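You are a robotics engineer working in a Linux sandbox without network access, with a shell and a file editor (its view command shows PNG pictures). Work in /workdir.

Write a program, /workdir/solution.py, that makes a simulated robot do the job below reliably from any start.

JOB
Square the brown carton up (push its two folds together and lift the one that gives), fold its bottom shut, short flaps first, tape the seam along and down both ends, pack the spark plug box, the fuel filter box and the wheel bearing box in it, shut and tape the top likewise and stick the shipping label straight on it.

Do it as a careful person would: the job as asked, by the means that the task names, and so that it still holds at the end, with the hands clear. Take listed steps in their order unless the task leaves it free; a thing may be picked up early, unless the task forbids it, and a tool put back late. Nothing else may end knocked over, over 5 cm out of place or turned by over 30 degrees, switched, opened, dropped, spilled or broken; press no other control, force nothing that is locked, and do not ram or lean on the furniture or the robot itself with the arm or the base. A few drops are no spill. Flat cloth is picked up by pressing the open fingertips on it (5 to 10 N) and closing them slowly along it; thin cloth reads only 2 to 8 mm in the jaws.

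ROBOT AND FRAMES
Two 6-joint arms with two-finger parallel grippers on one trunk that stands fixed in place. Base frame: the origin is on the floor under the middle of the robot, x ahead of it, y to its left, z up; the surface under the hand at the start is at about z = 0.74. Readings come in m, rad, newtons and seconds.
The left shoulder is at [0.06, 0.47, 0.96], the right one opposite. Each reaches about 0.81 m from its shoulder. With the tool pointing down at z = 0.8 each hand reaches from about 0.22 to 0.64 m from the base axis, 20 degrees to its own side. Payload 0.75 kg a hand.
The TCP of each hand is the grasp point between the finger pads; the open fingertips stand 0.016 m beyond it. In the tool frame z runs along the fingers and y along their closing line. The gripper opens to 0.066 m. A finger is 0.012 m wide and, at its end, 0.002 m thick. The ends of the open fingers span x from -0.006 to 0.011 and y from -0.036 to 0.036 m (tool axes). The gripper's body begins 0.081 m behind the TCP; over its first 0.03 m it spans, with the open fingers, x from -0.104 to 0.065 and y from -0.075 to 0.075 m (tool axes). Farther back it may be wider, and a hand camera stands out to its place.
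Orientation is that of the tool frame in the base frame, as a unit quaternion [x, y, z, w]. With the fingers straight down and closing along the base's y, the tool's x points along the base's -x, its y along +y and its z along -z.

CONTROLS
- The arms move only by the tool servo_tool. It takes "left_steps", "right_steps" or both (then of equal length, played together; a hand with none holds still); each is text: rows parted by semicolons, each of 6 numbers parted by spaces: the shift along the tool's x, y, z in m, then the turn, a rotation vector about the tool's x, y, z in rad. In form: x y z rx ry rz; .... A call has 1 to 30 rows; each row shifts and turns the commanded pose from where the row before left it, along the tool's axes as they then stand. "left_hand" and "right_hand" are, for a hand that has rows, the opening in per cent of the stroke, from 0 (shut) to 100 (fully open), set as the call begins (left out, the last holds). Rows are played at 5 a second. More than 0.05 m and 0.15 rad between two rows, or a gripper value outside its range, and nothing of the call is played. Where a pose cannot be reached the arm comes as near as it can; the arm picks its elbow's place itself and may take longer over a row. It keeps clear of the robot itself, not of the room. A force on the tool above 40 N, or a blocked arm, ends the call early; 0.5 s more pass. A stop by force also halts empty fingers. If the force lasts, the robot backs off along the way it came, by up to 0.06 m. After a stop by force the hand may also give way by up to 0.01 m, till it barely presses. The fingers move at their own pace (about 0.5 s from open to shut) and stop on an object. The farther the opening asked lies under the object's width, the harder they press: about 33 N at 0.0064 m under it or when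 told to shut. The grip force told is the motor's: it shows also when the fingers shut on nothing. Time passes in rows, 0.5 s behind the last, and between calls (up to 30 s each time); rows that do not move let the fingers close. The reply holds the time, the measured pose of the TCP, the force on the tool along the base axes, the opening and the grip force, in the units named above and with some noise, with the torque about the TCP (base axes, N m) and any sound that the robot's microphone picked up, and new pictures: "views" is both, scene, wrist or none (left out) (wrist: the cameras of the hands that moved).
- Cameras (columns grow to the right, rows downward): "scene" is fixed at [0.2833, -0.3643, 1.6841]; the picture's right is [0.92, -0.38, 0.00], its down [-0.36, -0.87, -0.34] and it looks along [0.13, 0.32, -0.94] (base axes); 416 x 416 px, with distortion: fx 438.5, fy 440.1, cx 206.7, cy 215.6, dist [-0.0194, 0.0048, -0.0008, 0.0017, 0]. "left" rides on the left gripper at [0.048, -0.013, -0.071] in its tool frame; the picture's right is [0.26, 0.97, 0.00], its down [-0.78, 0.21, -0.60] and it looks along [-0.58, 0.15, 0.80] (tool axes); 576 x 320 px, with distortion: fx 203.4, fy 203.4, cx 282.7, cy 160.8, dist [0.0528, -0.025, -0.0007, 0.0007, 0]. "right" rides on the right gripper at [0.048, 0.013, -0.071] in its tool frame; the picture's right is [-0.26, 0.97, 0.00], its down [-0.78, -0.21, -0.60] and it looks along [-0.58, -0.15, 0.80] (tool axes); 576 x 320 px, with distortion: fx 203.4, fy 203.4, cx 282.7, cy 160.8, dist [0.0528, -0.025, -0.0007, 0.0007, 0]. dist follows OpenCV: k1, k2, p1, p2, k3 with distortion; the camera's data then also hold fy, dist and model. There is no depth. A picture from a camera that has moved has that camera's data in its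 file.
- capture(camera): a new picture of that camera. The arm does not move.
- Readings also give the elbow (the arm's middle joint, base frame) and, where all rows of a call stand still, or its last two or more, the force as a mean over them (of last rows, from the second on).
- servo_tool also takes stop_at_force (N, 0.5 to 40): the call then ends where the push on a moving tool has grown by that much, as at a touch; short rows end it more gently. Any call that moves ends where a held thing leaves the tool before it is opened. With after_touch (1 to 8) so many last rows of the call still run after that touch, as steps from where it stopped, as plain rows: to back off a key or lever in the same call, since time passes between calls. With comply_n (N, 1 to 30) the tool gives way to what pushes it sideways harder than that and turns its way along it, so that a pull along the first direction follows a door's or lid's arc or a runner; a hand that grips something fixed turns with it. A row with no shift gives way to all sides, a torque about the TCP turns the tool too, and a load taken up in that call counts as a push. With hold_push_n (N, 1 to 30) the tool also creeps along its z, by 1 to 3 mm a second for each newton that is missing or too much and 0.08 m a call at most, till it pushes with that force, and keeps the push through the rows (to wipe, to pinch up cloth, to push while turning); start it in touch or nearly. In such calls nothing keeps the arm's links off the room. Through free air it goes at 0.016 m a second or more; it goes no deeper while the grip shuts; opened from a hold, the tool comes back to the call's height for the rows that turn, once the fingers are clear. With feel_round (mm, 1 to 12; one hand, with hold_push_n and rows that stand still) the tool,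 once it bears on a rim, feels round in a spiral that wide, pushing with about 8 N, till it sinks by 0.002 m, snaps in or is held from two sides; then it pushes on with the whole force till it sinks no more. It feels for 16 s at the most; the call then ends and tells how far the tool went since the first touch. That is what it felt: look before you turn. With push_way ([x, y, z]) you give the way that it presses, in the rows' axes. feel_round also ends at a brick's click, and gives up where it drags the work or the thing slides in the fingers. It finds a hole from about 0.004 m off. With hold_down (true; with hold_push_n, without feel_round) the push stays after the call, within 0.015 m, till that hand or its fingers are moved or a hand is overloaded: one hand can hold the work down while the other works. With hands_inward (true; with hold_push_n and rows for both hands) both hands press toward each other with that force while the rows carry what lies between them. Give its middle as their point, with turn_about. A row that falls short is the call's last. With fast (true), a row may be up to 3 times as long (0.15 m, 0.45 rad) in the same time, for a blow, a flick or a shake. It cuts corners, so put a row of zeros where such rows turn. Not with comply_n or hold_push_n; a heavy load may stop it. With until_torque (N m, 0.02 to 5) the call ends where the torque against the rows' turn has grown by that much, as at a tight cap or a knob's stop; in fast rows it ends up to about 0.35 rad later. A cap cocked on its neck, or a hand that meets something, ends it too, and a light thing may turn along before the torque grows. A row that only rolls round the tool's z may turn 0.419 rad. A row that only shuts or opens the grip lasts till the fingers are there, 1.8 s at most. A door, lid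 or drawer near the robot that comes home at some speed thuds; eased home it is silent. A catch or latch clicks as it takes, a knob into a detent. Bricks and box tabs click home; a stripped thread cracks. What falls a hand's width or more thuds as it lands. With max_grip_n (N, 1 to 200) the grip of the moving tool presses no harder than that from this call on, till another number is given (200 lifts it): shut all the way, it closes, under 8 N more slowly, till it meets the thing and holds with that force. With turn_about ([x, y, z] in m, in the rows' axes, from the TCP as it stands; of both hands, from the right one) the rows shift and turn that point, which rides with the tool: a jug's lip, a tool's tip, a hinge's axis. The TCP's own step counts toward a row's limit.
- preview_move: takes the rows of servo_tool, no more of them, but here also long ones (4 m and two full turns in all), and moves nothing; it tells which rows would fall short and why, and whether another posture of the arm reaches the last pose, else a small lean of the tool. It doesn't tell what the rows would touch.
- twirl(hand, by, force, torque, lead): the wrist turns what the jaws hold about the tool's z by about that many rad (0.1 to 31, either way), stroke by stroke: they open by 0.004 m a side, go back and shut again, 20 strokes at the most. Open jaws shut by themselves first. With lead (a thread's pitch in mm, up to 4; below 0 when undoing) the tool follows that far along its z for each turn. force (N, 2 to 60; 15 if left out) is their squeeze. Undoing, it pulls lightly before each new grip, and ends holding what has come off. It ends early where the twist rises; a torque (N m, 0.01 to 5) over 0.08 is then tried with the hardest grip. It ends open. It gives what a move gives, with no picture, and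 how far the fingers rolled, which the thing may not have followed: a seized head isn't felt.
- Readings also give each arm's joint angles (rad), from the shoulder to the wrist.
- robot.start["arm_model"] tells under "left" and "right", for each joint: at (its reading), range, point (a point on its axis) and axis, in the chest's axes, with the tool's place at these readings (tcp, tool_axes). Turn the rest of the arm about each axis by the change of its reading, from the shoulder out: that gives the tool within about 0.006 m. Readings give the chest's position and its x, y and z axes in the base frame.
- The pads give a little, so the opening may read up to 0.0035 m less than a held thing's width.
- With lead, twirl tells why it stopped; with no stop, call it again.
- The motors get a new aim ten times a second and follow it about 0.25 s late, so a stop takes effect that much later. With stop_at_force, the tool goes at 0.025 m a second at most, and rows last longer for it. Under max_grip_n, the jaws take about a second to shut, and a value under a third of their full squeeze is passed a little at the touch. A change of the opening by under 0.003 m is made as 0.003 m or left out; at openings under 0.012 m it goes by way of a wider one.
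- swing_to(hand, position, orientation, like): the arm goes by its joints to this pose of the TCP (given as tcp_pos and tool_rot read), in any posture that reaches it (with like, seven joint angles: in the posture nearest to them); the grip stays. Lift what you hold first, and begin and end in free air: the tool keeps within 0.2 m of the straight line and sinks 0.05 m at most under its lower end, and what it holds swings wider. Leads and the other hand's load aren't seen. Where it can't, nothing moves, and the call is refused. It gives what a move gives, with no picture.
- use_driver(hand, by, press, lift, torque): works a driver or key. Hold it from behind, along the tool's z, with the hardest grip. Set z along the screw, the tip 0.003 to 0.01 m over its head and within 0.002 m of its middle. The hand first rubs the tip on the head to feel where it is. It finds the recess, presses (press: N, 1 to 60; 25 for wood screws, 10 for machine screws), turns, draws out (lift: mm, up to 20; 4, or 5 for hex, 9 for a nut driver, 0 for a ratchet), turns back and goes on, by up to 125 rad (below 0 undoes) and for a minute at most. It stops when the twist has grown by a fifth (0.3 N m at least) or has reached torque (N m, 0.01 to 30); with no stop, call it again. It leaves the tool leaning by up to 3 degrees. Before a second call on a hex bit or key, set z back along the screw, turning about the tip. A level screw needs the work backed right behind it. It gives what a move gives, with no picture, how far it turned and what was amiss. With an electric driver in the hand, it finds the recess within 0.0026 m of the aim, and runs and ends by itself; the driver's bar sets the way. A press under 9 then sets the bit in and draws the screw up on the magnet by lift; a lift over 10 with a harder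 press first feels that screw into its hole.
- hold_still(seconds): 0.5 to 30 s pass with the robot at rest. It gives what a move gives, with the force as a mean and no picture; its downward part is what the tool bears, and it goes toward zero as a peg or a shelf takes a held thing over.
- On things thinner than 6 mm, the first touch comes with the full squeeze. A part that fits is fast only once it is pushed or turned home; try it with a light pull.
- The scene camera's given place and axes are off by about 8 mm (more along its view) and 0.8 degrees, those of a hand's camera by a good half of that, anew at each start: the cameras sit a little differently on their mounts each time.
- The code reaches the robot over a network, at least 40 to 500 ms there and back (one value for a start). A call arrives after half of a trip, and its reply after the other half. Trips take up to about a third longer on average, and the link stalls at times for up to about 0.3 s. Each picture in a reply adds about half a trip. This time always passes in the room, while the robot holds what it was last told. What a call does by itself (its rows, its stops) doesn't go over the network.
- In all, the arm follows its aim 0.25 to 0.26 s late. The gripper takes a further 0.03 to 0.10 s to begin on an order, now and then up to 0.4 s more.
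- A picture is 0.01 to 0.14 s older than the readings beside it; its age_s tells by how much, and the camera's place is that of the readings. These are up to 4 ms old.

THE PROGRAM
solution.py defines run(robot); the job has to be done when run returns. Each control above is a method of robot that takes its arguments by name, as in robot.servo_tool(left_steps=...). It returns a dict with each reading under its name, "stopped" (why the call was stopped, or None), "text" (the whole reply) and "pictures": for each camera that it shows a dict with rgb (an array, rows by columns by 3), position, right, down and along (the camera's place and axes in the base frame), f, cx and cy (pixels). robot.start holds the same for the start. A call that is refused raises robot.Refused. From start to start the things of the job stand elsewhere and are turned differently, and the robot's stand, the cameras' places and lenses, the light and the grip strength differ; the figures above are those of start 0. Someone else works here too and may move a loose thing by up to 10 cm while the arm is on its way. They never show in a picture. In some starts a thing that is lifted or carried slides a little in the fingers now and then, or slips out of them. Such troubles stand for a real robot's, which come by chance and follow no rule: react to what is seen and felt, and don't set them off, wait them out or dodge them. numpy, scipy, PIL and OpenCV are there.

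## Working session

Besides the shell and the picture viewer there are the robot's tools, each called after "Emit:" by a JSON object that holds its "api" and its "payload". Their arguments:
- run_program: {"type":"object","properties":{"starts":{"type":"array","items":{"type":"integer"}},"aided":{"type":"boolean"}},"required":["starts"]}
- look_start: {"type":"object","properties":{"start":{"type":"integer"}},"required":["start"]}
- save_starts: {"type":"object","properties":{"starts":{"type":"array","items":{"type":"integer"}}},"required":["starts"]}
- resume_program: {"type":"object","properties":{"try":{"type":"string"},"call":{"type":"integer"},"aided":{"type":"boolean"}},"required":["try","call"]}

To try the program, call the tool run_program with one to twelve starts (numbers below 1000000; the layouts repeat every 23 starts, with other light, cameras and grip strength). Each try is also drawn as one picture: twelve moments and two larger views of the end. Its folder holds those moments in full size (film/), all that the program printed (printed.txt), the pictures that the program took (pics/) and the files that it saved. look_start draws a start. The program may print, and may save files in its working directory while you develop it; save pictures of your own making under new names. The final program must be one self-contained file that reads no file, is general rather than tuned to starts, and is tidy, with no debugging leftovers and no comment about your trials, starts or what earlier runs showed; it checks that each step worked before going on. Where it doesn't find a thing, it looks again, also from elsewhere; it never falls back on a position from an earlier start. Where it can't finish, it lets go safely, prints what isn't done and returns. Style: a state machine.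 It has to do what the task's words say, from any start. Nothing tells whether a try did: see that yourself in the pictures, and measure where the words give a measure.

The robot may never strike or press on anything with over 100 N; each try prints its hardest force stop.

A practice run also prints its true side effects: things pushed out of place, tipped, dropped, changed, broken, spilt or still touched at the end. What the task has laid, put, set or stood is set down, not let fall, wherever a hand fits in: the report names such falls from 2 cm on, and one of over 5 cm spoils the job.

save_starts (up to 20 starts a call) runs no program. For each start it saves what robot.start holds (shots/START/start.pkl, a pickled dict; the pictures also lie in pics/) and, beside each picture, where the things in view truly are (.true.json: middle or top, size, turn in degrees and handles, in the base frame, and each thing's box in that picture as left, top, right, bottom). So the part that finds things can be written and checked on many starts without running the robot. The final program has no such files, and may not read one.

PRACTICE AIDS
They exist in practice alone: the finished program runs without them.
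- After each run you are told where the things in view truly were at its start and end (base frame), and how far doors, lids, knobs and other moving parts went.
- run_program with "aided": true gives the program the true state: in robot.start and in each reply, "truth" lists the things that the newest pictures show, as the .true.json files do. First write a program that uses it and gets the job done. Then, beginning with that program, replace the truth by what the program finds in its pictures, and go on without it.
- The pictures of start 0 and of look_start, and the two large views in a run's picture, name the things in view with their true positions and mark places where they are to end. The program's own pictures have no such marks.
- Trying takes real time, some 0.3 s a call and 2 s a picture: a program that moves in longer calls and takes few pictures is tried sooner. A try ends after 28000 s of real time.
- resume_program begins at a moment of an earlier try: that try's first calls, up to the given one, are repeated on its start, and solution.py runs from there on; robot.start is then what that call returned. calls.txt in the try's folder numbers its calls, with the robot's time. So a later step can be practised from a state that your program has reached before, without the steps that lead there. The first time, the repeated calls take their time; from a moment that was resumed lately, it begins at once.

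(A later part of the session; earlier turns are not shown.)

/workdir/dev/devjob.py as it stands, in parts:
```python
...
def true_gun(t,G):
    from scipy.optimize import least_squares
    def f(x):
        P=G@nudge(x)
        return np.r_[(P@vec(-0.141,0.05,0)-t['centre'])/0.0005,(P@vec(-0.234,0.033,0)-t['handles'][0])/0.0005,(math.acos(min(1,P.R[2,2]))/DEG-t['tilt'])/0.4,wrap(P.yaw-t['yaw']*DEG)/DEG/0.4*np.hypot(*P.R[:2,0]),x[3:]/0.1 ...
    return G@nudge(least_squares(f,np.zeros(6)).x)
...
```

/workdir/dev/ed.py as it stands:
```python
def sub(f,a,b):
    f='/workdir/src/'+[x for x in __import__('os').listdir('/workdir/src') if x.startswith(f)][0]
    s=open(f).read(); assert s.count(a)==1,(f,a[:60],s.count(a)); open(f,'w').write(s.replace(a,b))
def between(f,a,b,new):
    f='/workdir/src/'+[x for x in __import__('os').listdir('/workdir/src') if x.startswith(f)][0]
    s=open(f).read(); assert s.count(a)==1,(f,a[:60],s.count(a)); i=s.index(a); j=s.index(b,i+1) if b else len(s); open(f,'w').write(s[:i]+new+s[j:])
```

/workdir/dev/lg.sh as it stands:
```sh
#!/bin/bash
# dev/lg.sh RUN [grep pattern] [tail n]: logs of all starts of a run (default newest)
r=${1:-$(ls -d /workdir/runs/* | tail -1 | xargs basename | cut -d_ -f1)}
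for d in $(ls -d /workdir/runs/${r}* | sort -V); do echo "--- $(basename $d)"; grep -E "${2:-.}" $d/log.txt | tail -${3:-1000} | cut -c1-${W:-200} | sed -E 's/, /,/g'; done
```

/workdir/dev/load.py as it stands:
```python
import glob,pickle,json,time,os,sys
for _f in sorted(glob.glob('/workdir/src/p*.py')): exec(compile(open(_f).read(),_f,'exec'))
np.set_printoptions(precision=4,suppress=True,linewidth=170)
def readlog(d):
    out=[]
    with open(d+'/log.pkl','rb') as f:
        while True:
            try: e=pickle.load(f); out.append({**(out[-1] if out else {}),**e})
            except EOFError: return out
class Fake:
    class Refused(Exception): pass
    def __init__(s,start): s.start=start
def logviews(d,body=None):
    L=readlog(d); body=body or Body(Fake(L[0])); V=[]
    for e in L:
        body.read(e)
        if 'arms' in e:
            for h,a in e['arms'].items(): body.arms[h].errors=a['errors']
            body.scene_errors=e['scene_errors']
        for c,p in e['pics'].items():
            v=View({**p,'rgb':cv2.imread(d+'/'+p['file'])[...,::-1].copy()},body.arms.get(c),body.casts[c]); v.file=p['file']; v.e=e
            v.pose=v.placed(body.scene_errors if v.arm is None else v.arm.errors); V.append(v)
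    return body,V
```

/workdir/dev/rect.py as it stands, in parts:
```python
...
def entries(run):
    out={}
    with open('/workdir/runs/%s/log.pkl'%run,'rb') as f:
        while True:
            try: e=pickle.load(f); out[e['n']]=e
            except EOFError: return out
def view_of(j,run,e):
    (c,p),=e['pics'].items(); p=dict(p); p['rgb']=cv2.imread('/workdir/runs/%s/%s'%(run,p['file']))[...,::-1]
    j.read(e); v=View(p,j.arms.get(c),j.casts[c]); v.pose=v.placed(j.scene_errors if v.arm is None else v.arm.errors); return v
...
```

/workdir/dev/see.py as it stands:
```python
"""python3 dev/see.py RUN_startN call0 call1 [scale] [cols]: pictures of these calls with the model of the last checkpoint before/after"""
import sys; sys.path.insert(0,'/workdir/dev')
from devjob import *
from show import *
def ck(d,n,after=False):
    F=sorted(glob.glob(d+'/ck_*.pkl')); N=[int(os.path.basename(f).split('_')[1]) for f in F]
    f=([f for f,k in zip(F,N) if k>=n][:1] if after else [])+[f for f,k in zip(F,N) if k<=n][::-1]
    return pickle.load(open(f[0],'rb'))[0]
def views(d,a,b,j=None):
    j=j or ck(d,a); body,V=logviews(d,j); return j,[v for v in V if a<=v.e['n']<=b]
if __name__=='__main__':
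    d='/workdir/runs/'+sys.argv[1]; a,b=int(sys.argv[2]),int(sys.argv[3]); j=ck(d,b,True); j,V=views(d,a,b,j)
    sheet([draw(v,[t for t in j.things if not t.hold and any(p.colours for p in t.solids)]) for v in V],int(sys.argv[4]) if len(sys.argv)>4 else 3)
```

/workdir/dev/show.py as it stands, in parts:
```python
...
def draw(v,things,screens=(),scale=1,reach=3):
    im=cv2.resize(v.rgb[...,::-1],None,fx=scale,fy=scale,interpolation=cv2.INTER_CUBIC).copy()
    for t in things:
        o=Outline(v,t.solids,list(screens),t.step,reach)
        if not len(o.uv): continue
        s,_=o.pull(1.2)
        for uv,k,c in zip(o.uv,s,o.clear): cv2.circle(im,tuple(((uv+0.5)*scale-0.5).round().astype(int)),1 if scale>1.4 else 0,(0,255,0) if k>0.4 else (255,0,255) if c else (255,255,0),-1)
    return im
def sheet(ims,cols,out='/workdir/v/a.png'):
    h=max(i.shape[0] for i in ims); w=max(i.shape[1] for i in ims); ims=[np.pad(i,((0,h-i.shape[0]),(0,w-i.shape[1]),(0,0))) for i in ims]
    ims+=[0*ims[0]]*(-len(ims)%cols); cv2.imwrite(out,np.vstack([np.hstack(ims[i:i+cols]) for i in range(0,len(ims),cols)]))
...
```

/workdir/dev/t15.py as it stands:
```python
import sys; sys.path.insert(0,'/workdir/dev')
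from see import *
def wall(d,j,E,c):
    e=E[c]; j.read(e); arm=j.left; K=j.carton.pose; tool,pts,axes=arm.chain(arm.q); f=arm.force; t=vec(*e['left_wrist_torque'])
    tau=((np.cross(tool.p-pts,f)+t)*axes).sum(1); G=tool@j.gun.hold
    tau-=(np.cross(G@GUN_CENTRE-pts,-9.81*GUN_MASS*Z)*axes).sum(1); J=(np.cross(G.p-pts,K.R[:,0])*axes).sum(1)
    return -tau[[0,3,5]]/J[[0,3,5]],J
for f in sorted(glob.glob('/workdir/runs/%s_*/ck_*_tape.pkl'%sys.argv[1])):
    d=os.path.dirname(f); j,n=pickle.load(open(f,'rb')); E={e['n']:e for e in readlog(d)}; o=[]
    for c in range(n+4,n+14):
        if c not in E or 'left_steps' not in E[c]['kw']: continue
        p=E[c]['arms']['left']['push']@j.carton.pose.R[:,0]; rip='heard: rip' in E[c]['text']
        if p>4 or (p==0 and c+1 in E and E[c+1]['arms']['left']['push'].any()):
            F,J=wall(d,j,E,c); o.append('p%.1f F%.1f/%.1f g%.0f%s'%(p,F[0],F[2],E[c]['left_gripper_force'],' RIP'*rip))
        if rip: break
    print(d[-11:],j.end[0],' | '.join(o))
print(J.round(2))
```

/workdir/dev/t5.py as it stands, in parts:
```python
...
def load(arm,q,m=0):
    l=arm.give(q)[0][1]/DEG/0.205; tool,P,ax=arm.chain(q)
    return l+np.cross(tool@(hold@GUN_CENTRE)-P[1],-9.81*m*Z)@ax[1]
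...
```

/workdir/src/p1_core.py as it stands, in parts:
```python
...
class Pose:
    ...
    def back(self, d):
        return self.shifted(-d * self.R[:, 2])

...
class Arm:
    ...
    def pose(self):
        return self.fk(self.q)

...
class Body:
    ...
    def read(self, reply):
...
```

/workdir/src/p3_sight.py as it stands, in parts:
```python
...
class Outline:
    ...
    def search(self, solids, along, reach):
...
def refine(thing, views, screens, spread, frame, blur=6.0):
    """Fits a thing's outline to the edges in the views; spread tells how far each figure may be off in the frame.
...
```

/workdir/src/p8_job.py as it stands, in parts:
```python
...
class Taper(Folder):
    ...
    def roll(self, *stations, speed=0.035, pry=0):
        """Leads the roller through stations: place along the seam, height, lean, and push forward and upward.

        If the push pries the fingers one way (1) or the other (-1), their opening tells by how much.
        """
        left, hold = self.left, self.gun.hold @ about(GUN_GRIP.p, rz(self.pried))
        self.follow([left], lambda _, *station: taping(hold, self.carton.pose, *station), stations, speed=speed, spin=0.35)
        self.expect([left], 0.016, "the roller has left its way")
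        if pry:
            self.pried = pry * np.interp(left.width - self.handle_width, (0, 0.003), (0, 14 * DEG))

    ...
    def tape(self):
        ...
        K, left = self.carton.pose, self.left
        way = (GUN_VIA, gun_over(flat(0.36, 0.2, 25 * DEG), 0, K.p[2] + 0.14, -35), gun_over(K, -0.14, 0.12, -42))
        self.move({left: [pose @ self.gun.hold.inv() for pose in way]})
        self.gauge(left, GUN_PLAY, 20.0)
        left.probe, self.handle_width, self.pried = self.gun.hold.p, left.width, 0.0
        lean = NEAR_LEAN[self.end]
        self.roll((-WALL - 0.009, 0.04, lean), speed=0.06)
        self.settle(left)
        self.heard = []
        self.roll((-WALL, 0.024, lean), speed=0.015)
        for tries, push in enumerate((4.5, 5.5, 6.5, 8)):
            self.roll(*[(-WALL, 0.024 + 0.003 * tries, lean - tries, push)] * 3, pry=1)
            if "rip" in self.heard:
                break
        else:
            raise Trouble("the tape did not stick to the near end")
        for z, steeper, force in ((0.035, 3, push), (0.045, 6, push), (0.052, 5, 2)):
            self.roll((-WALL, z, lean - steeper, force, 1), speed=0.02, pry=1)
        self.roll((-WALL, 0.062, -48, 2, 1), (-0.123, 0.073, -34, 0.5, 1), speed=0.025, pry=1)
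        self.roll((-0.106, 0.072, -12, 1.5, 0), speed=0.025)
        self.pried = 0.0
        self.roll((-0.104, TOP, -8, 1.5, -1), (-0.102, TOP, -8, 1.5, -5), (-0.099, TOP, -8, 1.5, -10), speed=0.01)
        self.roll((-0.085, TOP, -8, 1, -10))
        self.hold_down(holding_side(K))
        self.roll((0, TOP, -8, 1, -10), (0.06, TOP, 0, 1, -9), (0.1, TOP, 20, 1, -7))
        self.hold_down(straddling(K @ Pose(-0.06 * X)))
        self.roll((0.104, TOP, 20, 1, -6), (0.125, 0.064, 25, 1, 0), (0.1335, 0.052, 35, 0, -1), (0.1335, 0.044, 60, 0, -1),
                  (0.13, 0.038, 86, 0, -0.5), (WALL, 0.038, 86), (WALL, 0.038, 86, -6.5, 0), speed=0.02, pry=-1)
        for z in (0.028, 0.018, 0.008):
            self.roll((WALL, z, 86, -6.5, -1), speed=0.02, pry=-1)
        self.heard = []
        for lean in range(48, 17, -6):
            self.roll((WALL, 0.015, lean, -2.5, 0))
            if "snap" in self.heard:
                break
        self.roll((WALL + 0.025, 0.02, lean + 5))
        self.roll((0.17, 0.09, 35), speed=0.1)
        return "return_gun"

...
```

Emit:
{"api": "resume_program", "payload": {"try": "102_start12", "call": 217, "aided": true}}

```text
start 12: the program ran to its end; ended at 445 s after 53 calls; force stops 0; side effects: none; picture: runs/104_start12/film.png
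truly, at the start (base frame, m): spark plug box middle [0.286, -0.316, 0.759], turned -88.0 degrees; brown carton inside top [0.367, 0.108, 0.818], turned -84.0 degrees; fuel filter box middle [0.362, -0.338, 0.763], turned -88.0 degrees; wheel bearing box middle [0.363, -0.228, 0.758], turned -88.0 degrees; shipping label middle [0.491, -0.299, 0.821], turned -88.0 degrees; brown carton left bottom flap middle [0.324, 0.139, 0.748], turned to 0.0 degrees (shut 90.0, open 0.0); brown carton front bottom flap middle [0.323, 0.103, 0.742], turned to 0.0 degrees (shut 90.0, open 0.0); label feeder middle [0.517, -0.298, 0.783], turned -88.0 degrees; brown carton left wall middle [0.408, 0.147, 0.748], turned to 2.0 degrees (shut 90.0, open 0.0); spares board middle [0.41, -0.281, 0.743], turned -88.0 degrees; brown carton back bottom flap middle [0.339, -0.046, 0.751], turned to 0.0 degrees (shut 90.0, open 0.0); brown carton left top flap middle [0.493, 0.156, 0.748], turned to 0.0 degrees (shut 90.0, open 0.0); brown carton back wall middle [0.427, -0.037, 0.751], turned to 178.0 degrees (shut 90.0, open 0.0); brown carton front top flap middle [0.5, 0.122, 0.742], turned to 0.0 degrees (shut 90.0, open 0.0); brown carton right bottom flap middle [0.346, -0.08, 0.744], turned to -0.0 degrees (shut 90.0, open 0.0); brown carton back top flap middle [0.516, -0.028, 0.751], turned to 0.0 degrees (shut 90.0, open 0.0)
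truly, at the end (base frame, m): brown carton middle [0.337, 0.103, 0.866], turned -146.0 degrees; spark plug box middle [0.286, -0.316, 0.759], turned -88.0 degrees; brown carton inside top [0.38, 0.04, 0.911], turned -146.0 degrees; fuel filter box middle [0.362, -0.338, 0.763], turned -88.0 degrees; wheel bearing box middle [0.363, -0.228, 0.758], turned -88.0 degrees; shipping label middle [0.491, -0.299, 0.821], turned -88.0 degrees; brown carton left bottom flap middle [0.438, 0.081, 0.913], turned to 90.0 degrees (shut 90.0, open 0.0); brown carton right bottom flap middle [0.318, -0.005, 0.913], turned to 90.1 degrees (shut 90.0, open 0.0); brown carton right wall middle [0.286, -0.025, 0.866], turned to 87.5 degrees (shut 90.0, open 0.0); brown carton front bottom flap middle [0.359, 0.071, 0.917], turned to 90.3 degrees (shut 90.0, open 0.0); brown carton back bottom flap middle [0.397, 0.004, 0.917], turned to 90.3 degrees (shut 90.0, open 0.0); brown carton left wall middle [0.47, 0.101, 0.866], turned to 87.5 degrees (shut 90.0, open 0.0); brown carton back wall middle [0.419, -0.027, 0.866], turned to 92.5 degrees (shut 90.0, open 0.0); brown carton right top flap middle [0.285, -0.025, 0.782], turned to 0.0 degrees (shut 90.0, open 0.0); brown carton left top flap middle [0.47, 0.101, 0.782], turned to 0.0 degrees (shut 90.0, open 0.0); brown carton back top flap middle [0.418, -0.027, 0.778], turned to 0.9 degrees (shut 90.0, open 0.0)
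truly, parts that move: brown carton left bottom flap turns from 90 (shut) to 0 (open) degrees: 0 at the start, 0 to 90.1 on the way, 90 at the end; brown carton front bottom flap turns from 90 (shut) to 0 (open) degrees: 0 at the start, 0 to 90.3 on the way, 90.3 at the end; brown carton left wall turns from 90 (shut) to 0 (open) degrees: 2 at the start, 2 to 87.5 on the way, 87.5 at the end; brown carton back bottom flap turns from 90 (shut) to 0 (open) degrees: 0 at the start, 0 to 90.3 on the way, 90.3 at the end; brown carton left top flap turns from 90 (shut) to 0 (open) degrees: 0 at the start, 0 to 0 on the way, 0 at the end; brown carton back wall turns from 90 (shut) to 0 (open) degrees: 178 at the start, 92.5 to 178 on the way, 92.5 at the end; brown carton front top flap turns from 90 (shut) to 0 (open) degrees: 0 at the start, -0.4 to 0 on the way, -0.4 at the end; brown carton right bottom flap turns from 90 (shut) to 0 (open) degrees: -0 at the start, -0 to 90.1 on the way, 90.1 at the end
Not done: pack the spark plug box; pack the fuel filter box; pack the wheel bearing box; shut and tape its top; stick the label straight on it.
```

```bash
cd /workdir; dev/lg.sh "" "." | cut -c1-130; python3 dev/t15.py 104
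```

```text
--- 104_start12
RESUMED (np.float64(0.0),'103_start12','ck_217_tape.pkl')
== tape bottom call 217 t328
 220 gauge [2,4,4] [-0.1,-1.2,1.0] [] TRUE [2,3,6] [0.7,-1.2,1.1]
 221 roll [-0.134,0.04,-52.0] T [-131,5,38] lean -52 ax [0,1] r [-2,0,-2] dw0.0
 223 roll [-0.125,0.024,-52.0] T [-126,3,24] lean -52 ax [0,0] r [-2,0,-2] dw0.0
  #224 heard: rip
 224 roll [-0.125,0.024,-52.0,4.5] T [-125,4,19] lean -51 ax [0,0] r [-2,0,-2] dw0.7
 225 roll [-0.125,0.035,-55.0,4.5,1.0] T [-126,4,25] lean -52 ax [-1,0] r [-2,0,-2] dw1.9
  #226 heard: rip
 226 roll [-0.125,0.045,-58.0,4.5,1.0] T [-126,5,38] lean -56 ax [-2,-1] r [-2,0,-2] dw3.1
 227 roll [-0.125,0.052,-57.0,2.0,1.0] T [-116,4,65] lean -60 ax [-1,-1] r [-2,0,-2] dw3.4
 228 roll [-0.123,0.073,-34.0,0.5,1.0] T [-112,5,82] lean -38 ax [-1,0] r [-2,0,-2] dw3.4
 229 roll [-0.106,0.072,-12.0,1.5,0.0] T [-73,4,84] lean -22 ax [0,1] r [-2,0,-2] dw1.1
  #230 heard: rip
 230 roll [-0.099,0.064,-8.0,1.5,-10.0] T [-86,4,66] lean -12 ax [0,0] r [-2,0,-3] dw0.3
 231 roll [-0.085,0.064,-8.0,1.0,-10.0] T [-70,4,65] lean -13 ax [-1,0] r [-2,0,-3] dw0.7
  #232 heard: rip
  #236 heard: rip,rip,rip,rip
  #237 heard: rip
 237 roll [0.1,0.064,20.0,1.0,-7.0] T [107,5,66] lean 17 ax [2,0] r [-2,1,-2] dw-0.1
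  #244 heard: rip
 244 roll [0.125,0.038,86.0,-6.5,0.0] T [129,9,17] lean 78 ax [3,0] r [-2,1,-2] dw1.6
  #245 heard: rip
 245 roll [0.125,0.028,86.0,-6.5,-1.0] T [128,10,7] lean 79 ax [3,0] r [-2,1,-2] dw3.1
 246 roll [0.125,0.018,86.0,-6.5,-1.0] T [128,10,3] lean 81 ax [3,-1] r [-2,1,-2] dw4.0
 247 roll [0.125,0.008,86.0,-6.5,-1.0] T [128,9,0] lean 82 ax [3,-1] r [-1,1,-2] dw4.0
 248 roll [0.125,0.015,48.0,-2.5,0.0] T [129,9,12] lean 45 ax [3,1] r [-2,0,-3] dw4.8
 249 roll [0.125,0.015,42.0,-2.5,0.0] T [129,9,13] lean 39 ax [3,1] r [-2,0,-3] dw4.8
 250 roll [0.125,0.015,36.0,-2.5,0.0] T [131,9,13] lean 34 ax [3,1] r [-2,0,-2] dw4.8
  #251 heard: snap
 251 roll [0.125,0.015,30.0,-2.5,0.0] T [136,9,14] lean 26 ax [3,1] r [-2,0,-2] dw4.8
 252 roll [0.15,0.02,35.0] T [163,9,16] lean 31 ax [3,1] r [-2,0,-2] dw5.0
 253 roll [0.17,0.09,35.0] T [183,10,88] lean 31 ax [3,1] r [-2,0,-2] dw4.8
== return_gun bottom call 253 t417
 255 gauge [1,-2,5] [-0.1,-1.4,-0.9] [] TRUE [1,-4,10] [0.7,-2.0,-1.0]
== check_seam bottom call 262 t437
 266 fit carton ok v3 0.59/787 d3,0.5 [376,37,865] h35.5 [-4,90,89,91,91] TRUE [378,38,866] h34.4 s2.2 Bb90 Fb90 Lb90 Rb90
  tape l ..######### legs ['####################-------.....']
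  tape r ..#######.. legs ['..........###-------------------']
 270 fit carton ok v3 0.55/832 d0,0.6 [377,37,865] h35.0 [-4,90,89,91,91] TRUE [378,38,866] h34.4 s2.2 Bb90 Fb90 Lb90 Rb90
  tape l ..######### legs ['####################------------']
  tape r #########.. legs ['#############--------------###..']
STOP before lay_down bottom call 270 t444
END t444 wall 168 calls 270 undone 5
104_start12 b p0.0 F2.3/1.6 g16 | p4.5 F3.6/4.8 g18 RIP
[-0.54  0.05  0.19  0.07 -0.14 -0.09]
```

```bash
cd /workdir/dev; python3 - <<'E'
from ed import *
sub('p8','(0, 0.003), (0, 14 * DEG))','(0, 0.002, 0.004), (0, 9, 12)) * DEG')
between('p8','        self.roll((0.104, TOP, 20','        self.heard = []\n        for lean','''        self.roll((0.104, TOP, 20, 1, -6), (0.125, 0.064, 25, 1, 0), (0.1335, 0.052, 35, 0, -1), (0.1335, 0.044, 60, 0, -1),
                  (0.13, 0.04, 89, 0, -0.5), (WALL, 0.04, 89), (WALL, 0.04, 89, -4), speed=0.02, pry=-1)
        for z in (0.038, 0.024, 0.01):
            self.roll(*[(WALL, z, 89, -6, -1)] * 2, speed=0.02, pry=-1)
''')
E
cd ..; F='^(tape)|TROUBLE'
(python3 dev/dryjob.py 6 4 0 | grep -E "$F" > v/d1.txt) & (PIV=8 python3 dev/dryjob.py 15 18 2 | grep -E "$F" > v/d2.txt); wait; cat v/d1.txt v/d2.txt | cut -c1-220
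```

```text
tapeb l:q4 9(6); :apart 14(4@88); l:stand 21(6@75)
tapet l:stand 16(4@77); :apart 14(4@88); r:bend 37(0)
tapeb l:q4 11(15); :apart 14(18@88); l:stand 21(18@75)
tapet l:stand 19(2@77); :apart 14(2@88); r:bend 40(18)
```

Emit:
{"api": "resume_program", "payload": {"try": "102_start12", "call": 637, "aided": true}}

```text
start 12: the program ran to its end; ended at 1117 s after 48 calls; force stops 0; side effects: none; picture: runs/105_start12/film.png
truly, at the start (base frame, m): spark plug box middle [0.286, -0.316, 0.759], turned -88.0 degrees; brown carton inside top [0.367, 0.108, 0.818], turned -84.0 degrees; fuel filter box middle [0.362, -0.338, 0.763], turned -88.0 degrees; wheel bearing box middle [0.363, -0.228, 0.758], turned -88.0 degrees; shipping label middle [0.491, -0.299, 0.821], turned -88.0 degrees; brown carton left bottom flap middle [0.324, 0.139, 0.748], turned to 0.0 degrees (shut 90.0, open 0.0); brown carton front bottom flap middle [0.323, 0.103, 0.742], turned to 0.0 degrees (shut 90.0, open 0.0); label feeder middle [0.517, -0.298, 0.783], turned -88.0 degrees; brown carton left wall middle [0.408, 0.147, 0.748], turned to 2.0 degrees (shut 90.0, open 0.0); spares board middle [0.41, -0.281, 0.743], turned -88.0 degrees; brown carton back bottom flap middle [0.339, -0.046, 0.751], turned to 0.0 degrees (shut 90.0, open 0.0); brown carton left top flap middle [0.493, 0.156, 0.748], turned to 0.0 degrees (shut 90.0, open 0.0); brown carton back wall middle [0.427, -0.037, 0.751], turned to 178.0 degrees (shut 90.0, open 0.0); brown carton front top flap middle [0.5, 0.122, 0.742], turned to 0.0 degrees (shut 90.0, open 0.0); brown carton right bottom flap middle [0.346, -0.08, 0.744], turned to -0.0 degrees (shut 90.0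, open 0.0); brown carton back top flap middle [0.516, -0.028, 0.751], turned to 0.0 degrees (shut 90.0, open 0.0)
truly, at the end (base frame, m): brown carton middle [0.371, 0.124, 0.792], turned 43.0 degrees; shipping label middle [0.491, -0.299, 0.821], turned -88.0 degrees; brown carton right top flap middle [0.481, 0.119, 0.839], turned to 90.1 degrees (shut 90.0, open 0.0); brown carton left top flap middle [0.37, 0.021, 0.839], turned to 90.0 degrees (shut 90.0, open 0.0); brown carton left wall middle [0.344, -0.007, 0.792], turned to 87.5 degrees (shut 90.0, open 0.0); brown carton right wall middle [0.508, 0.146, 0.792], turned to 87.5 degrees (shut 90.0, open 0.0); red tape gun middle [0.517, 0.351, 0.775], turned 9.0 degrees; brown carton front top flap middle [0.397, 0.096, 0.843], turned to 90.3 degrees (shut 90.0, open 0.0); brown carton back top flap middle [0.454, 0.044, 0.843], turned to 90.3 degrees (shut 90.0, open 0.0); tape gun board middle [0.52, 0.352, 0.743], turned -80.0 degrees; brown carton back wall middle [0.48, 0.016, 0.792], turned to 92.5 degrees (shut 90.0, open 0.0); spares board middle [0.41, -0.281, 0.743], turned -88.0 degrees; label feeder middle [0.517, -0.298, 0.783], turned -88.0 degrees; carton leaflet middle [0.733, -0.087, 0.873], turned -95.0 degrees
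truly, parts that move: brown carton left bottom flap turns from 90 (shut) to 0 (open) degrees: 0 at the start, 0 to 90.2 on the way, 89.7 at the end; brown carton front bottom flap turns from 90 (shut) to 0 (open) degrees: 0 at the start, 0 to 90.3 on the way, 90 at the end; brown carton left wall turns from 90 (shut) to 0 (open) degrees: 2 at the start, 2 to 87.5 on the way, 87.5 at the end; brown carton back bottom flap turns from 90 (shut) to 0 (open) degrees: 0 at the start, 0 to 90.3 on the way, 90 at the end; brown carton left top flap turns from 90 (shut) to 0 (open) degrees: 0 at the start, 0 to 90 on the way, 90 at the end; brown carton back wall turns from 90 (shut) to 0 (open) degrees: 178 at the start, 92.5 to 178 on the way, 92.5 at the end; brown carton front top flap turns from 90 (shut) to 0 (open) degrees: 0 at the start, -114.2 to 90.3 on the way, 90.3 at the end; brown carton right bottom flap turns from 90 (shut) to 0 (open) degrees: -0 at the start, -0 to 90.1 on the way, 89.7 at the end
Not done: stick the label straight on it.
```

```bash
cd /workdir; dev/lg.sh "" "." | cut -c1-130 | sed 's/ r \[[-0-9,]*\]//'; python3 dev/t15.py 105
```

```text
--- 105_start12
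RESUMED (np.float64(0.7000000000000459),'102_start12','ck_637_tape.pkl')
== tape top call 637 t1006
 640 gauge [3,3,10] [-0.1,-3.1,0.7] [] TRUE [1,3,-1] [1.0,0.4,1.2]
 641 roll [-0.134,0.04,-47.0] T [-136,-9,39] lean -47 ax [3,-1] dw0.0
 643 roll [-0.125,0.024,-47.0] T [-123,-11,28] lean -47 ax [3,-2] dw0.0
  #644 heard: rip
 644 roll [-0.125,0.024,-47.0,4.5] T [-124,-12,24] lean -46 ax [3,-2] dw0.4
 645 roll [-0.125,0.035,-50.0,4.5,1.0] T [-123,-12,33] lean -48 ax [1,-3] dw1.2
 646 roll [-0.125,0.045,-53.0,4.5,1.0] T [-123,-11,43] lean -51 ax [1,-3] dw2.0
 647 roll [-0.125,0.052,-52.0,2.0,1.0] T [-117,-10,65] lean -55 ax [2,-3] dw2.0
 648 roll [-0.123,0.073,-34.0,0.5,1.0] T [-117,-12,82] lean -36 ax [2,-3] dw2.0
 649 roll [-0.106,0.072,-12.0,1.5,0.0] T [-77,-11,85] lean -20 ax [1,-3] dw0.3
  #650 heard: rip
 650 roll [-0.099,0.064,-8.0,1.5,-10.0] T [-94,-10,66] lean -9 ax [2,-3] dw0.0
  #651 heard: rip
 651 roll [-0.085,0.064,-8.0,1.0,-10.0] T [-83,-7,65] lean -8 ax [-1,-3] dw0.0
  #656 heard: rip,rip,rip,rip,rip
  #657 heard: rip
 657 roll [0.1,0.064,20.0,1.0,-7.0] T [111,-4,65] lean 17 ax [1,-2] dw0.0
  #664 heard: rip
 664 roll [0.125,0.04,89.0,-4.0] T [130,-3,41] lean 88 ax [-2,-1] dw0.1
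  #665 heard: rip
 665 roll [0.125,0.038,89.0,-6.0,-1.0] T [130,-2,21] lean 82 ax [-1,-1] dw1.6
 666 roll [0.125,0.024,89.0,-6.0,-1.0] T [131,-3,17] lean 85 ax [-1,-1] dw2.2
  #667 heard: rip
 667 roll [0.125,0.01,89.0,-6.0,-1.0] T [130,-3,11] lean 87 ax [-1,-1] dw2.4
  #668 heard: snap,rip
 668 roll [0.125,0.015,48.0,-2.5,0.0] T [131,-4,11] lean 44 ax [1,-2] dw4.3
 669 roll [0.15,0.02,53.0] T [166,-1,11] lean 46 ax [0,-1] dw4.3
  #670 heard: snap
 670 roll [0.17,0.09,35.0] T [187,-1,84] lean 29 ax [0,-1] dw4.4
== return_gun top call 670 t1091
 672 gauge [3,-4,9] [-0.1,-2.8,-1.4] [] TRUE [1,-1,-2] [-0.0,1.6,-0.4]
== check_seam top call 681 t1113
 685 fit carton ok v3 0.66/702 d2,0.7 [424,69,792] h43.6 [0,90,91,91,91] TRUE [426,70,792] h43.0 s2.3 Bt90 Ft90 Lt90 Rt90
  tape l ..######### legs ['#####################----------.']
  tape r #########.. legs ['###############################.']
STOP before fetch_label top call 685 t1115
END t1115 wall 206 calls 685 undone 1
105_start12 t p0.0 F1.6/0.5 g19 | p4.5 F3.4/3.9 g20 RIP
[-0.55  0.09  0.21  0.1  -0.12 -0.1 ]
```

```bash
cd /workdir; python3 - <<'E'
import glob,re
for run in sorted(glob.glob('/workdir/runs/10[2-5]_*')):
    T=open(run+'/log.txt').read().split('== tape ')[1:]
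    for t in T:
        t=t.split('== lay_down')[0].split('== fetch_label')[0].split('== find_carton')[0]
        R=[(eval(m[0]),eval(m[1])) for m in re.findall(r'roll (\[.*?\]) T (\[.*?\])',t)]
        near=[p[2] for s,p in R if s[0]<-0.12 and len(s)>3 and s[3]>4]; far=[p[2] for s,p in R if s[0]>0.12 and s[2]>80]; cut=[p[2] for s,p in R if 0.12<s[0]<0.13 and s[2]<60]
        legs={h:[4+3*(len(re.match(r'[.#]*',x).group(0))-1) for x in re.findall(r"tape %s \S+ legs \['([-.#]+)"%h,t)] for h in 'lr'}
        g=re.findall(r'gauge (\[.*?\]) (\[.*?\]) \[\] TRUE (\[.*?\])',t)
        if near and far: print(run[-7:],t[0],'near z',min(near),'leg',legs['r'],'| far z',min(far),'cut',cut[-1:],'leg',legs['l'],'| gauge err',[(eval(a)[0]-eval(c)[0],eval(a)[1]-eval(c)[1],eval(a)[2]-eval(c)[2]) for a,b,c in g[:2]],t.count('snap'))
E
cat dev/t11.py
```

```text
start12 b near z 10 leg [28, 1] | far z -26 cut [13] leg [58, 61] | gauge err [(0, -1, -3), (0, 0, -3)] 2
start12 b near z 13 leg [61, 1] | far z -14 cut [15] leg [58, 58] | gauge err [(-1, -4, 0), (1, 2, -4)] 2
start12 t near z 19 leg [97] | far z -1 cut [18] leg [85] | gauge err [(1, 0, 10), (0, 1, 3)] 2
start14 b near z 2 leg [10, 7] | far z -12 cut [12] leg [58, 7] | gauge err [(-9, 1, 8), (-10, 0, 0)] 2
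start14 b near z 18 leg [61] | far z -4 cut [16] leg [58] | gauge err [(0, 5, 5), (-7, 3, 5)] 1
start16 b near z 14 leg [61] | far z 4 cut [16] leg [61] | gauge err [(3, -2, 2), (4, 2, 0)] 1
start16 t near z 17 leg [97] | far z 13 cut [12] leg [97] | gauge err [(2, -3, 2), (2, -2, 5)] 2
start17 b near z 21 leg [40, 40] | far z 9 cut [17] leg [61, 10] | gauge err [(2, -3, 10), (2, 0, 7)] 1
start17 t near z 19 leg [97] | far z 11 cut [15] leg [97] | gauge err [(1, -1, 7), (2, 1, 1)] 2
start19 b near z 18 leg [40] | far z 12 cut [15] leg [58] | gauge err [(3, 2, 0), (0, 1, -5)] 1
_start2 b near z 18 leg [40, 40] | far z -5 cut [17] leg [61, 61] | gauge err [(1, 2, 0), (2, -1, -3)] 1
_start2 t near z 24 leg [97] | far z 6 cut [10] leg [97] | gauge err [(0, 2, -2), (1, -1, -3)] 2
start20 b near z 21 leg [40] | far z 0 cut [15] leg [61] | gauge err [(2, -1, -1), (0, -4, -1)] 1
start20 t near z 18 leg [97] | far z 10 cut [11] leg [97] | gauge err [(1, -3, 3), (0, -3, 4)] 2
_start7 b near z 19 leg [40, 40] | far z 9 cut [17] leg [61, 61] | gauge err [(4, -1, -3), (2, -3, 5)] 1
_start7 t near z 18 leg [40] | far z 12 cut [15] leg [97] | gauge err [(4, -5, -1), (0, -3, 1)] 1
start12 b near z 19 leg [40, 40] | far z 0 cut [14] leg [61, 61] | gauge err [(0, 1, -2), (0, 2, -5)] 1
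start12 t near z 24 leg [97] | far z 11 cut [11] leg [64] | gauge err [(2, 0, 11), (2, -3, 11)] 2
from rect import *
S={'old':[((0.002,0.001,0.0007,0.02,0.15,0.02),12)],'x':[((0.008,0.001,0.0007,0.02,0.15,0.02),12)],'x2':[((0.008,0.001,0.0005,0.01,0.1,0.02),20)],'x3':[((0.008,0.0005,0.0005,0.01,0.03,0.02),20)]}
res={k:[] for k in S}
for f in sorted(glob.glob('/workdir/runs/102_*/ck_*_tape.pkl')+glob.glob('/workdir/runs/102_*/ck_*_return_gun.pkl')):
    run=f.split('/')[-2]; j,n=pickle.load(open(f,'rb')); E=entries(run)
    c=next(c for c in range(n+1,n+9) if E[c]['pics']); e=E[c]; t=[t for t in e.get('truth') or [] if t['name']=='red tape gun']
    if not t or 'left' not in e['pics']: continue
    j.read(E[c-1]); v=view_of(j,run,e); L=j.left; h0=j.gun.hold; T=true_gun(t[0],L.pose@h0); o=[]
    for k,steps in S.items():
        j.gun.pose=L.pose@h0
        for sp,bl in steps: sh,cnt=refine(j.gun,[v],[],sp,L.pose.back(-0.01),bl)
        d=(T.inv()@j.gun.pose); res[k].append(np.r_[d.p*1000,rotvec(d.R)/DEG]); o.append('%s %.2f'%(mm(d.p),sh))
    if max(abs(res[k][-1][:3]).max() for k in S)>55: print(run[9:],f[-8:-4],c,'before',mm((T.inv()@L.pose@h0).p),*o)
for k in S: r=np.array(res[k]); print(k,len(r),'mean',r.mean(0).round(1),'sd',r.std(0).round(1))
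```

```bash
cd /workdir; python3 - <<'E'
import glob,re
for run in sorted(glob.glob('/workdir/runs/10[2-5]_*')):
    T=open(run+'/log.txt').read().split('== tape ')[1:]
    for t in T:
        t=t.split('== ')[0]; o=[]; snd=''; prev=''
        for l in t.splitlines():
            if 'heard' in l: snd+=''.join(w.strip()[0] for w in l.split('heard:')[1].split(','))
            m=re.search(r'roll (\[.*?\]) T (\[.*?\]) lean (\S+)',l)
            if m:
                p=eval(m[2]); here='(%d,%d,%s)'%(p[0],p[2],m[3])
                if 's' in snd: o.append('%s>%s%s'%(prev,snd.upper(),here))
                elif snd: o.append(snd)
                snd=''; prev=here
        print(run[-7:],t[0],' '.join(o))
E
python3 dev/rect.py 102_start20 $(ls runs/102_start20/ck_*fetch_label.pkl | sed 's/.*ck_\([0-9]*\)_.*/\1/') $(n=$(ls runs/102_start20/ck_*fetch_label.pkl | sed 's/.*ck_\([0-9]*\)_.*/\1/'); echo $((n-1)) $n); sed -n 12,40p dev/rect.py
```

```text
start12 b r (-96,71,-14)>SR(-87,66,-12) r rrrrrr r (188,15,11)>S(204,76,24)
start12 b r (-89,73,-15)>SR(-85,66,-11) rrrrrr r r (185,16,13)>S(200,81,26)
start12 t r r r rrrrrr r (128,38,84)>RSR(128,-1,81) (179,21,14)>S(197,86,27)
start14 b r (-91,66,-13)>SR(-86,67,-10) r rrrrr r r (172,10,17)>S(190,75,29)
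start14 b r r r rrrrrr r r (173,16,17)>S(192,81,29)
start16 b r r r r rrrrrr r r (167,19,16)>S(183,84,30)
start16 t r r r rrrrrr r rr (123,13,86)>SR(125,12,45) (161,12,48)>S(183,85,30)
start17 b r r r rrrrrr r rr (171,21,16)>S(189,86,28)
start17 t r r r rrrrrr r rr (128,11,86)>SR(128,15,47) (164,15,50)>S(183,85,32)
start19 b r r r rrrrrrr r rr (125,15,35)>S(127,15,29)
_start2 b r r r rrrrrr r r (164,20,18)>S(183,87,30)
_start2 t r r r rrrrrr r r (129,6,83)>SR(133,10,43) (169,10,46)>S(193,81,28)
start20 b r r r rrrrrr r r (161,17,19)>S(179,85,31)
start20 t r r r r rrrrrr r rr (127,10,85)>SR(127,11,45) (163,11,47)>S(186,83,29)
_start7 b r r rrrrrrrr r rr (123,16,35)>S(127,17,29)
_start7 t r r r r rrrrrr r rr (122,14,41)>S(124,15,35)
start12 b 
start12 b r r r rrrrrr r r (131,13,34)>S(136,14,26)
start12 t r r r rrrrrr r r r (130,11,87)>SR(131,11,44) (166,11,46)>S(187,84,29)
    j.read(e); v=View(p,j.arms.get(c),j.casts[c]); v.pose=v.placed(j.scene_errors if v.arm is None else v.arm.errors); return v
def unfold(v,K,what='rgb'):
    s,y=np.meshgrid(np.arange(-0.22,0.22,0.001),np.arange(0.085,-0.085,-0.001))
    e=END+SHEET; P=np.stack([np.clip(s,-e,e),y,LID-np.maximum(abs(s)-e,0)],-1)
    uv=v.project(K@P).reshape(*s.shape,2); im=pick(np.ascontiguousarray(v.rgb),uv)
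    eye=K.inv()@v.pose.p
    im[(s<-e)&(eye[0]>-e)|(s>e)&(eye[0]<e)]=0
    im[:8,(np.arange(440)+3)%10==0]=255
    return im
if __name__=='__main__':
    run=sys.argv[1]; j,n=pickle.load(open(glob.glob('/workdir/runs/%s/ck_%s*'%(run,sys.argv[2]))[0],'rb')); E=entries(run)
    ims=[unfold(view_of(j,run,E[int(c)]),j.carton.pose) for c in sys.argv[3:]]
    cv2.imwrite('/workdir/v/a.png',cv2.resize(np.vstack(ims)[...,::-1],None,fx=1.6,fy=1.6))Traceback (most recent call last):
  File "/workdir/dev/rect.py", line 23, in <module>
    ims=[unfold(view_of(j,run,E[int(c)]),j.carton.pose) for c in sys.argv[3:]]
                ~~~~~~~^^^^^^^^^^^^^^^^^
  File "/workdir/dev/rect.py", line 11, in view_of
    (c,p),=e['pics'].items(); p=dict(p); p['rgb']=cv2.imread('/workdir/runs/%s/%s'%(run,p['file']))[...,::-1]
    ^^^^^^
ValueError: not enough values to unpack (expected 1, got 0)
```

View /workdir/v/a.png

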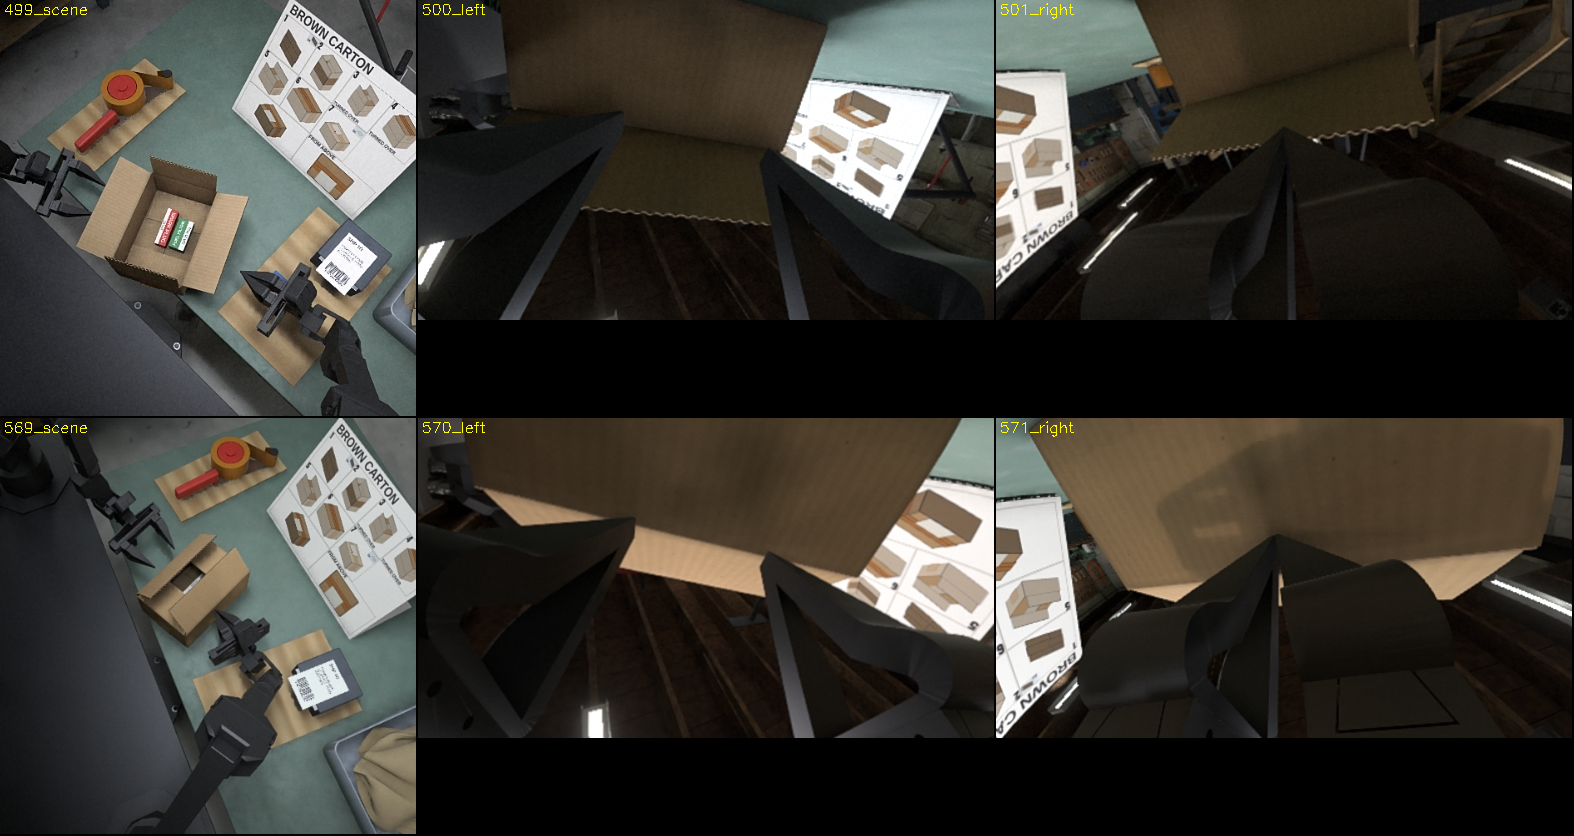

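```bash
cd /workdir; cat src/p3_sight.py | sed -n 1,193p | grep -v '^\s*$' | sed -n '/^def refine/,/^def /p'; cat > dev/t16.py <<'E'
from rect import *
from show import *
ims=[]
for run,ckn in (('105_start12',637),('102_start17',None),('102_start20',None)):
    f=sorted(glob.glob('/workdir/runs/%s/ck_*_tape.pkl'%run))[0]; j,n=pickle.load(open(f,'rb')); E=entries(run)
    c=next(c for c in range(n+1,n+9) if E[c]['pics']); e=E[c]; t=[t for t in e['truth'] if t['name']=='red tape gun'][0]
    j.read(E[c-1]); v=view_of(j,run,e); L=j.left; T=true_gun(t,L.pose@j.gun.hold); j.gun.pose=L.pose@j.gun.hold
    refine(j.gun,[v],[],GUN_PLAY,L.pose.back(-0.01),20.0); ims.append(draw(v,[j.gun])); j.gun.pose=T; ims.append(draw(v,[j.gun]))
sheet(ims,2)
E
cd dev; python3 t16.py; cat show.py | head -30
```

```text
def refine(thing, views, screens, spread, frame, blur=6.0):
    """Fits a thing's outline to the edges in the views; spread tells how far each figure may be off in the frame.
    Returns the share of the outline that has an edge, and the number of its points in clear view.
    """
    spread = np.r_[spread, np.zeros(6 + len(thing.shape) - len(spread))]
    free, change = np.nonzero(spread)[0], np.zeros(len(spread))
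    for blur in np.geomspace(max(blur, 1000 * thing.step), 1.2, 11):
        solids = thing.built(*thing.moved(change, frame))
        varied = [thing.built(*thing.moved(change + 1e-4 * np.eye(len(spread))[i], frame)) for i in free]
        H, g = np.diag(spread[free] ** -2.0), -change[free] / spread[free] ** 2
        found = count = 0
        for view in views:
            line = Outline(view, solids, screens, thing.step, math.ceil(2.5 * blur))
            if not len(line.uv):
                continue
            sure, offset = line.pull(blur)
            J = np.column_stack([((view.project(line.points(s)) - line.uv) * line.out).sum(1) for s in varied]) / 1e-4
            H += J.T @ (J * sure[:, None]) * 0.1 / blur
            g += J.T @ (sure * offset) * 0.1 / blur
            found, count = found + (sure[line.clear] > 0.4).sum(), count + line.clear.sum()
        change[free] += np.linalg.solve(H, g) * (1.5 if blur > 2 else 1.0)
    thing.pose, thing.shape = thing.moved(change, frame)
    return found / max(count, 1), count
def votes(solids, views, step, poses, against=1.0):
from load import *
def draw(v,things,screens=(),scale=1,reach=3):
    im=cv2.resize(v.rgb[...,::-1],None,fx=scale,fy=scale,interpolation=cv2.INTER_CUBIC).copy()
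    for t in things:
        o=Outline(v,t.solids,list(screens),t.step,reach)
        if not len(o.uv): continue
        s,_=o.pull(1.2)
        for uv,k,c in zip(o.uv,s,o.clear): cv2.circle(im,tuple(((uv+0.5)*scale-0.5).round().astype(int)),1 if scale>1.4 else 0,(0,255,0) if k>0.4 else (255,0,255) if c else (255,255,0),-1)
    return im
def sheet(ims,cols,out='/workdir/v/a.png'):
    h=max(i.shape[0] for i in ims); w=max(i.shape[1] for i in ims); ims=[np.pad(i,((0,h-i.shape[0]),(0,w-i.shape[1]),(0,0))) for i in ims]
    ims+=[0*ims[0]]*(-len(ims)%cols); cv2.imwrite(out,np.vstack([np.hstack(ims[i:i+cols]) for i in range(0,len(ims),cols)]))
def around(v,im,p,scale,r=110):
    c=(v.project(p)[0]*scale).astype(int); c=np.clip(c,r,np.array(im.shape[1::-1])-r); return im[c[1]-r:c[1]+r,c[0]-r:c[0]+r]
```

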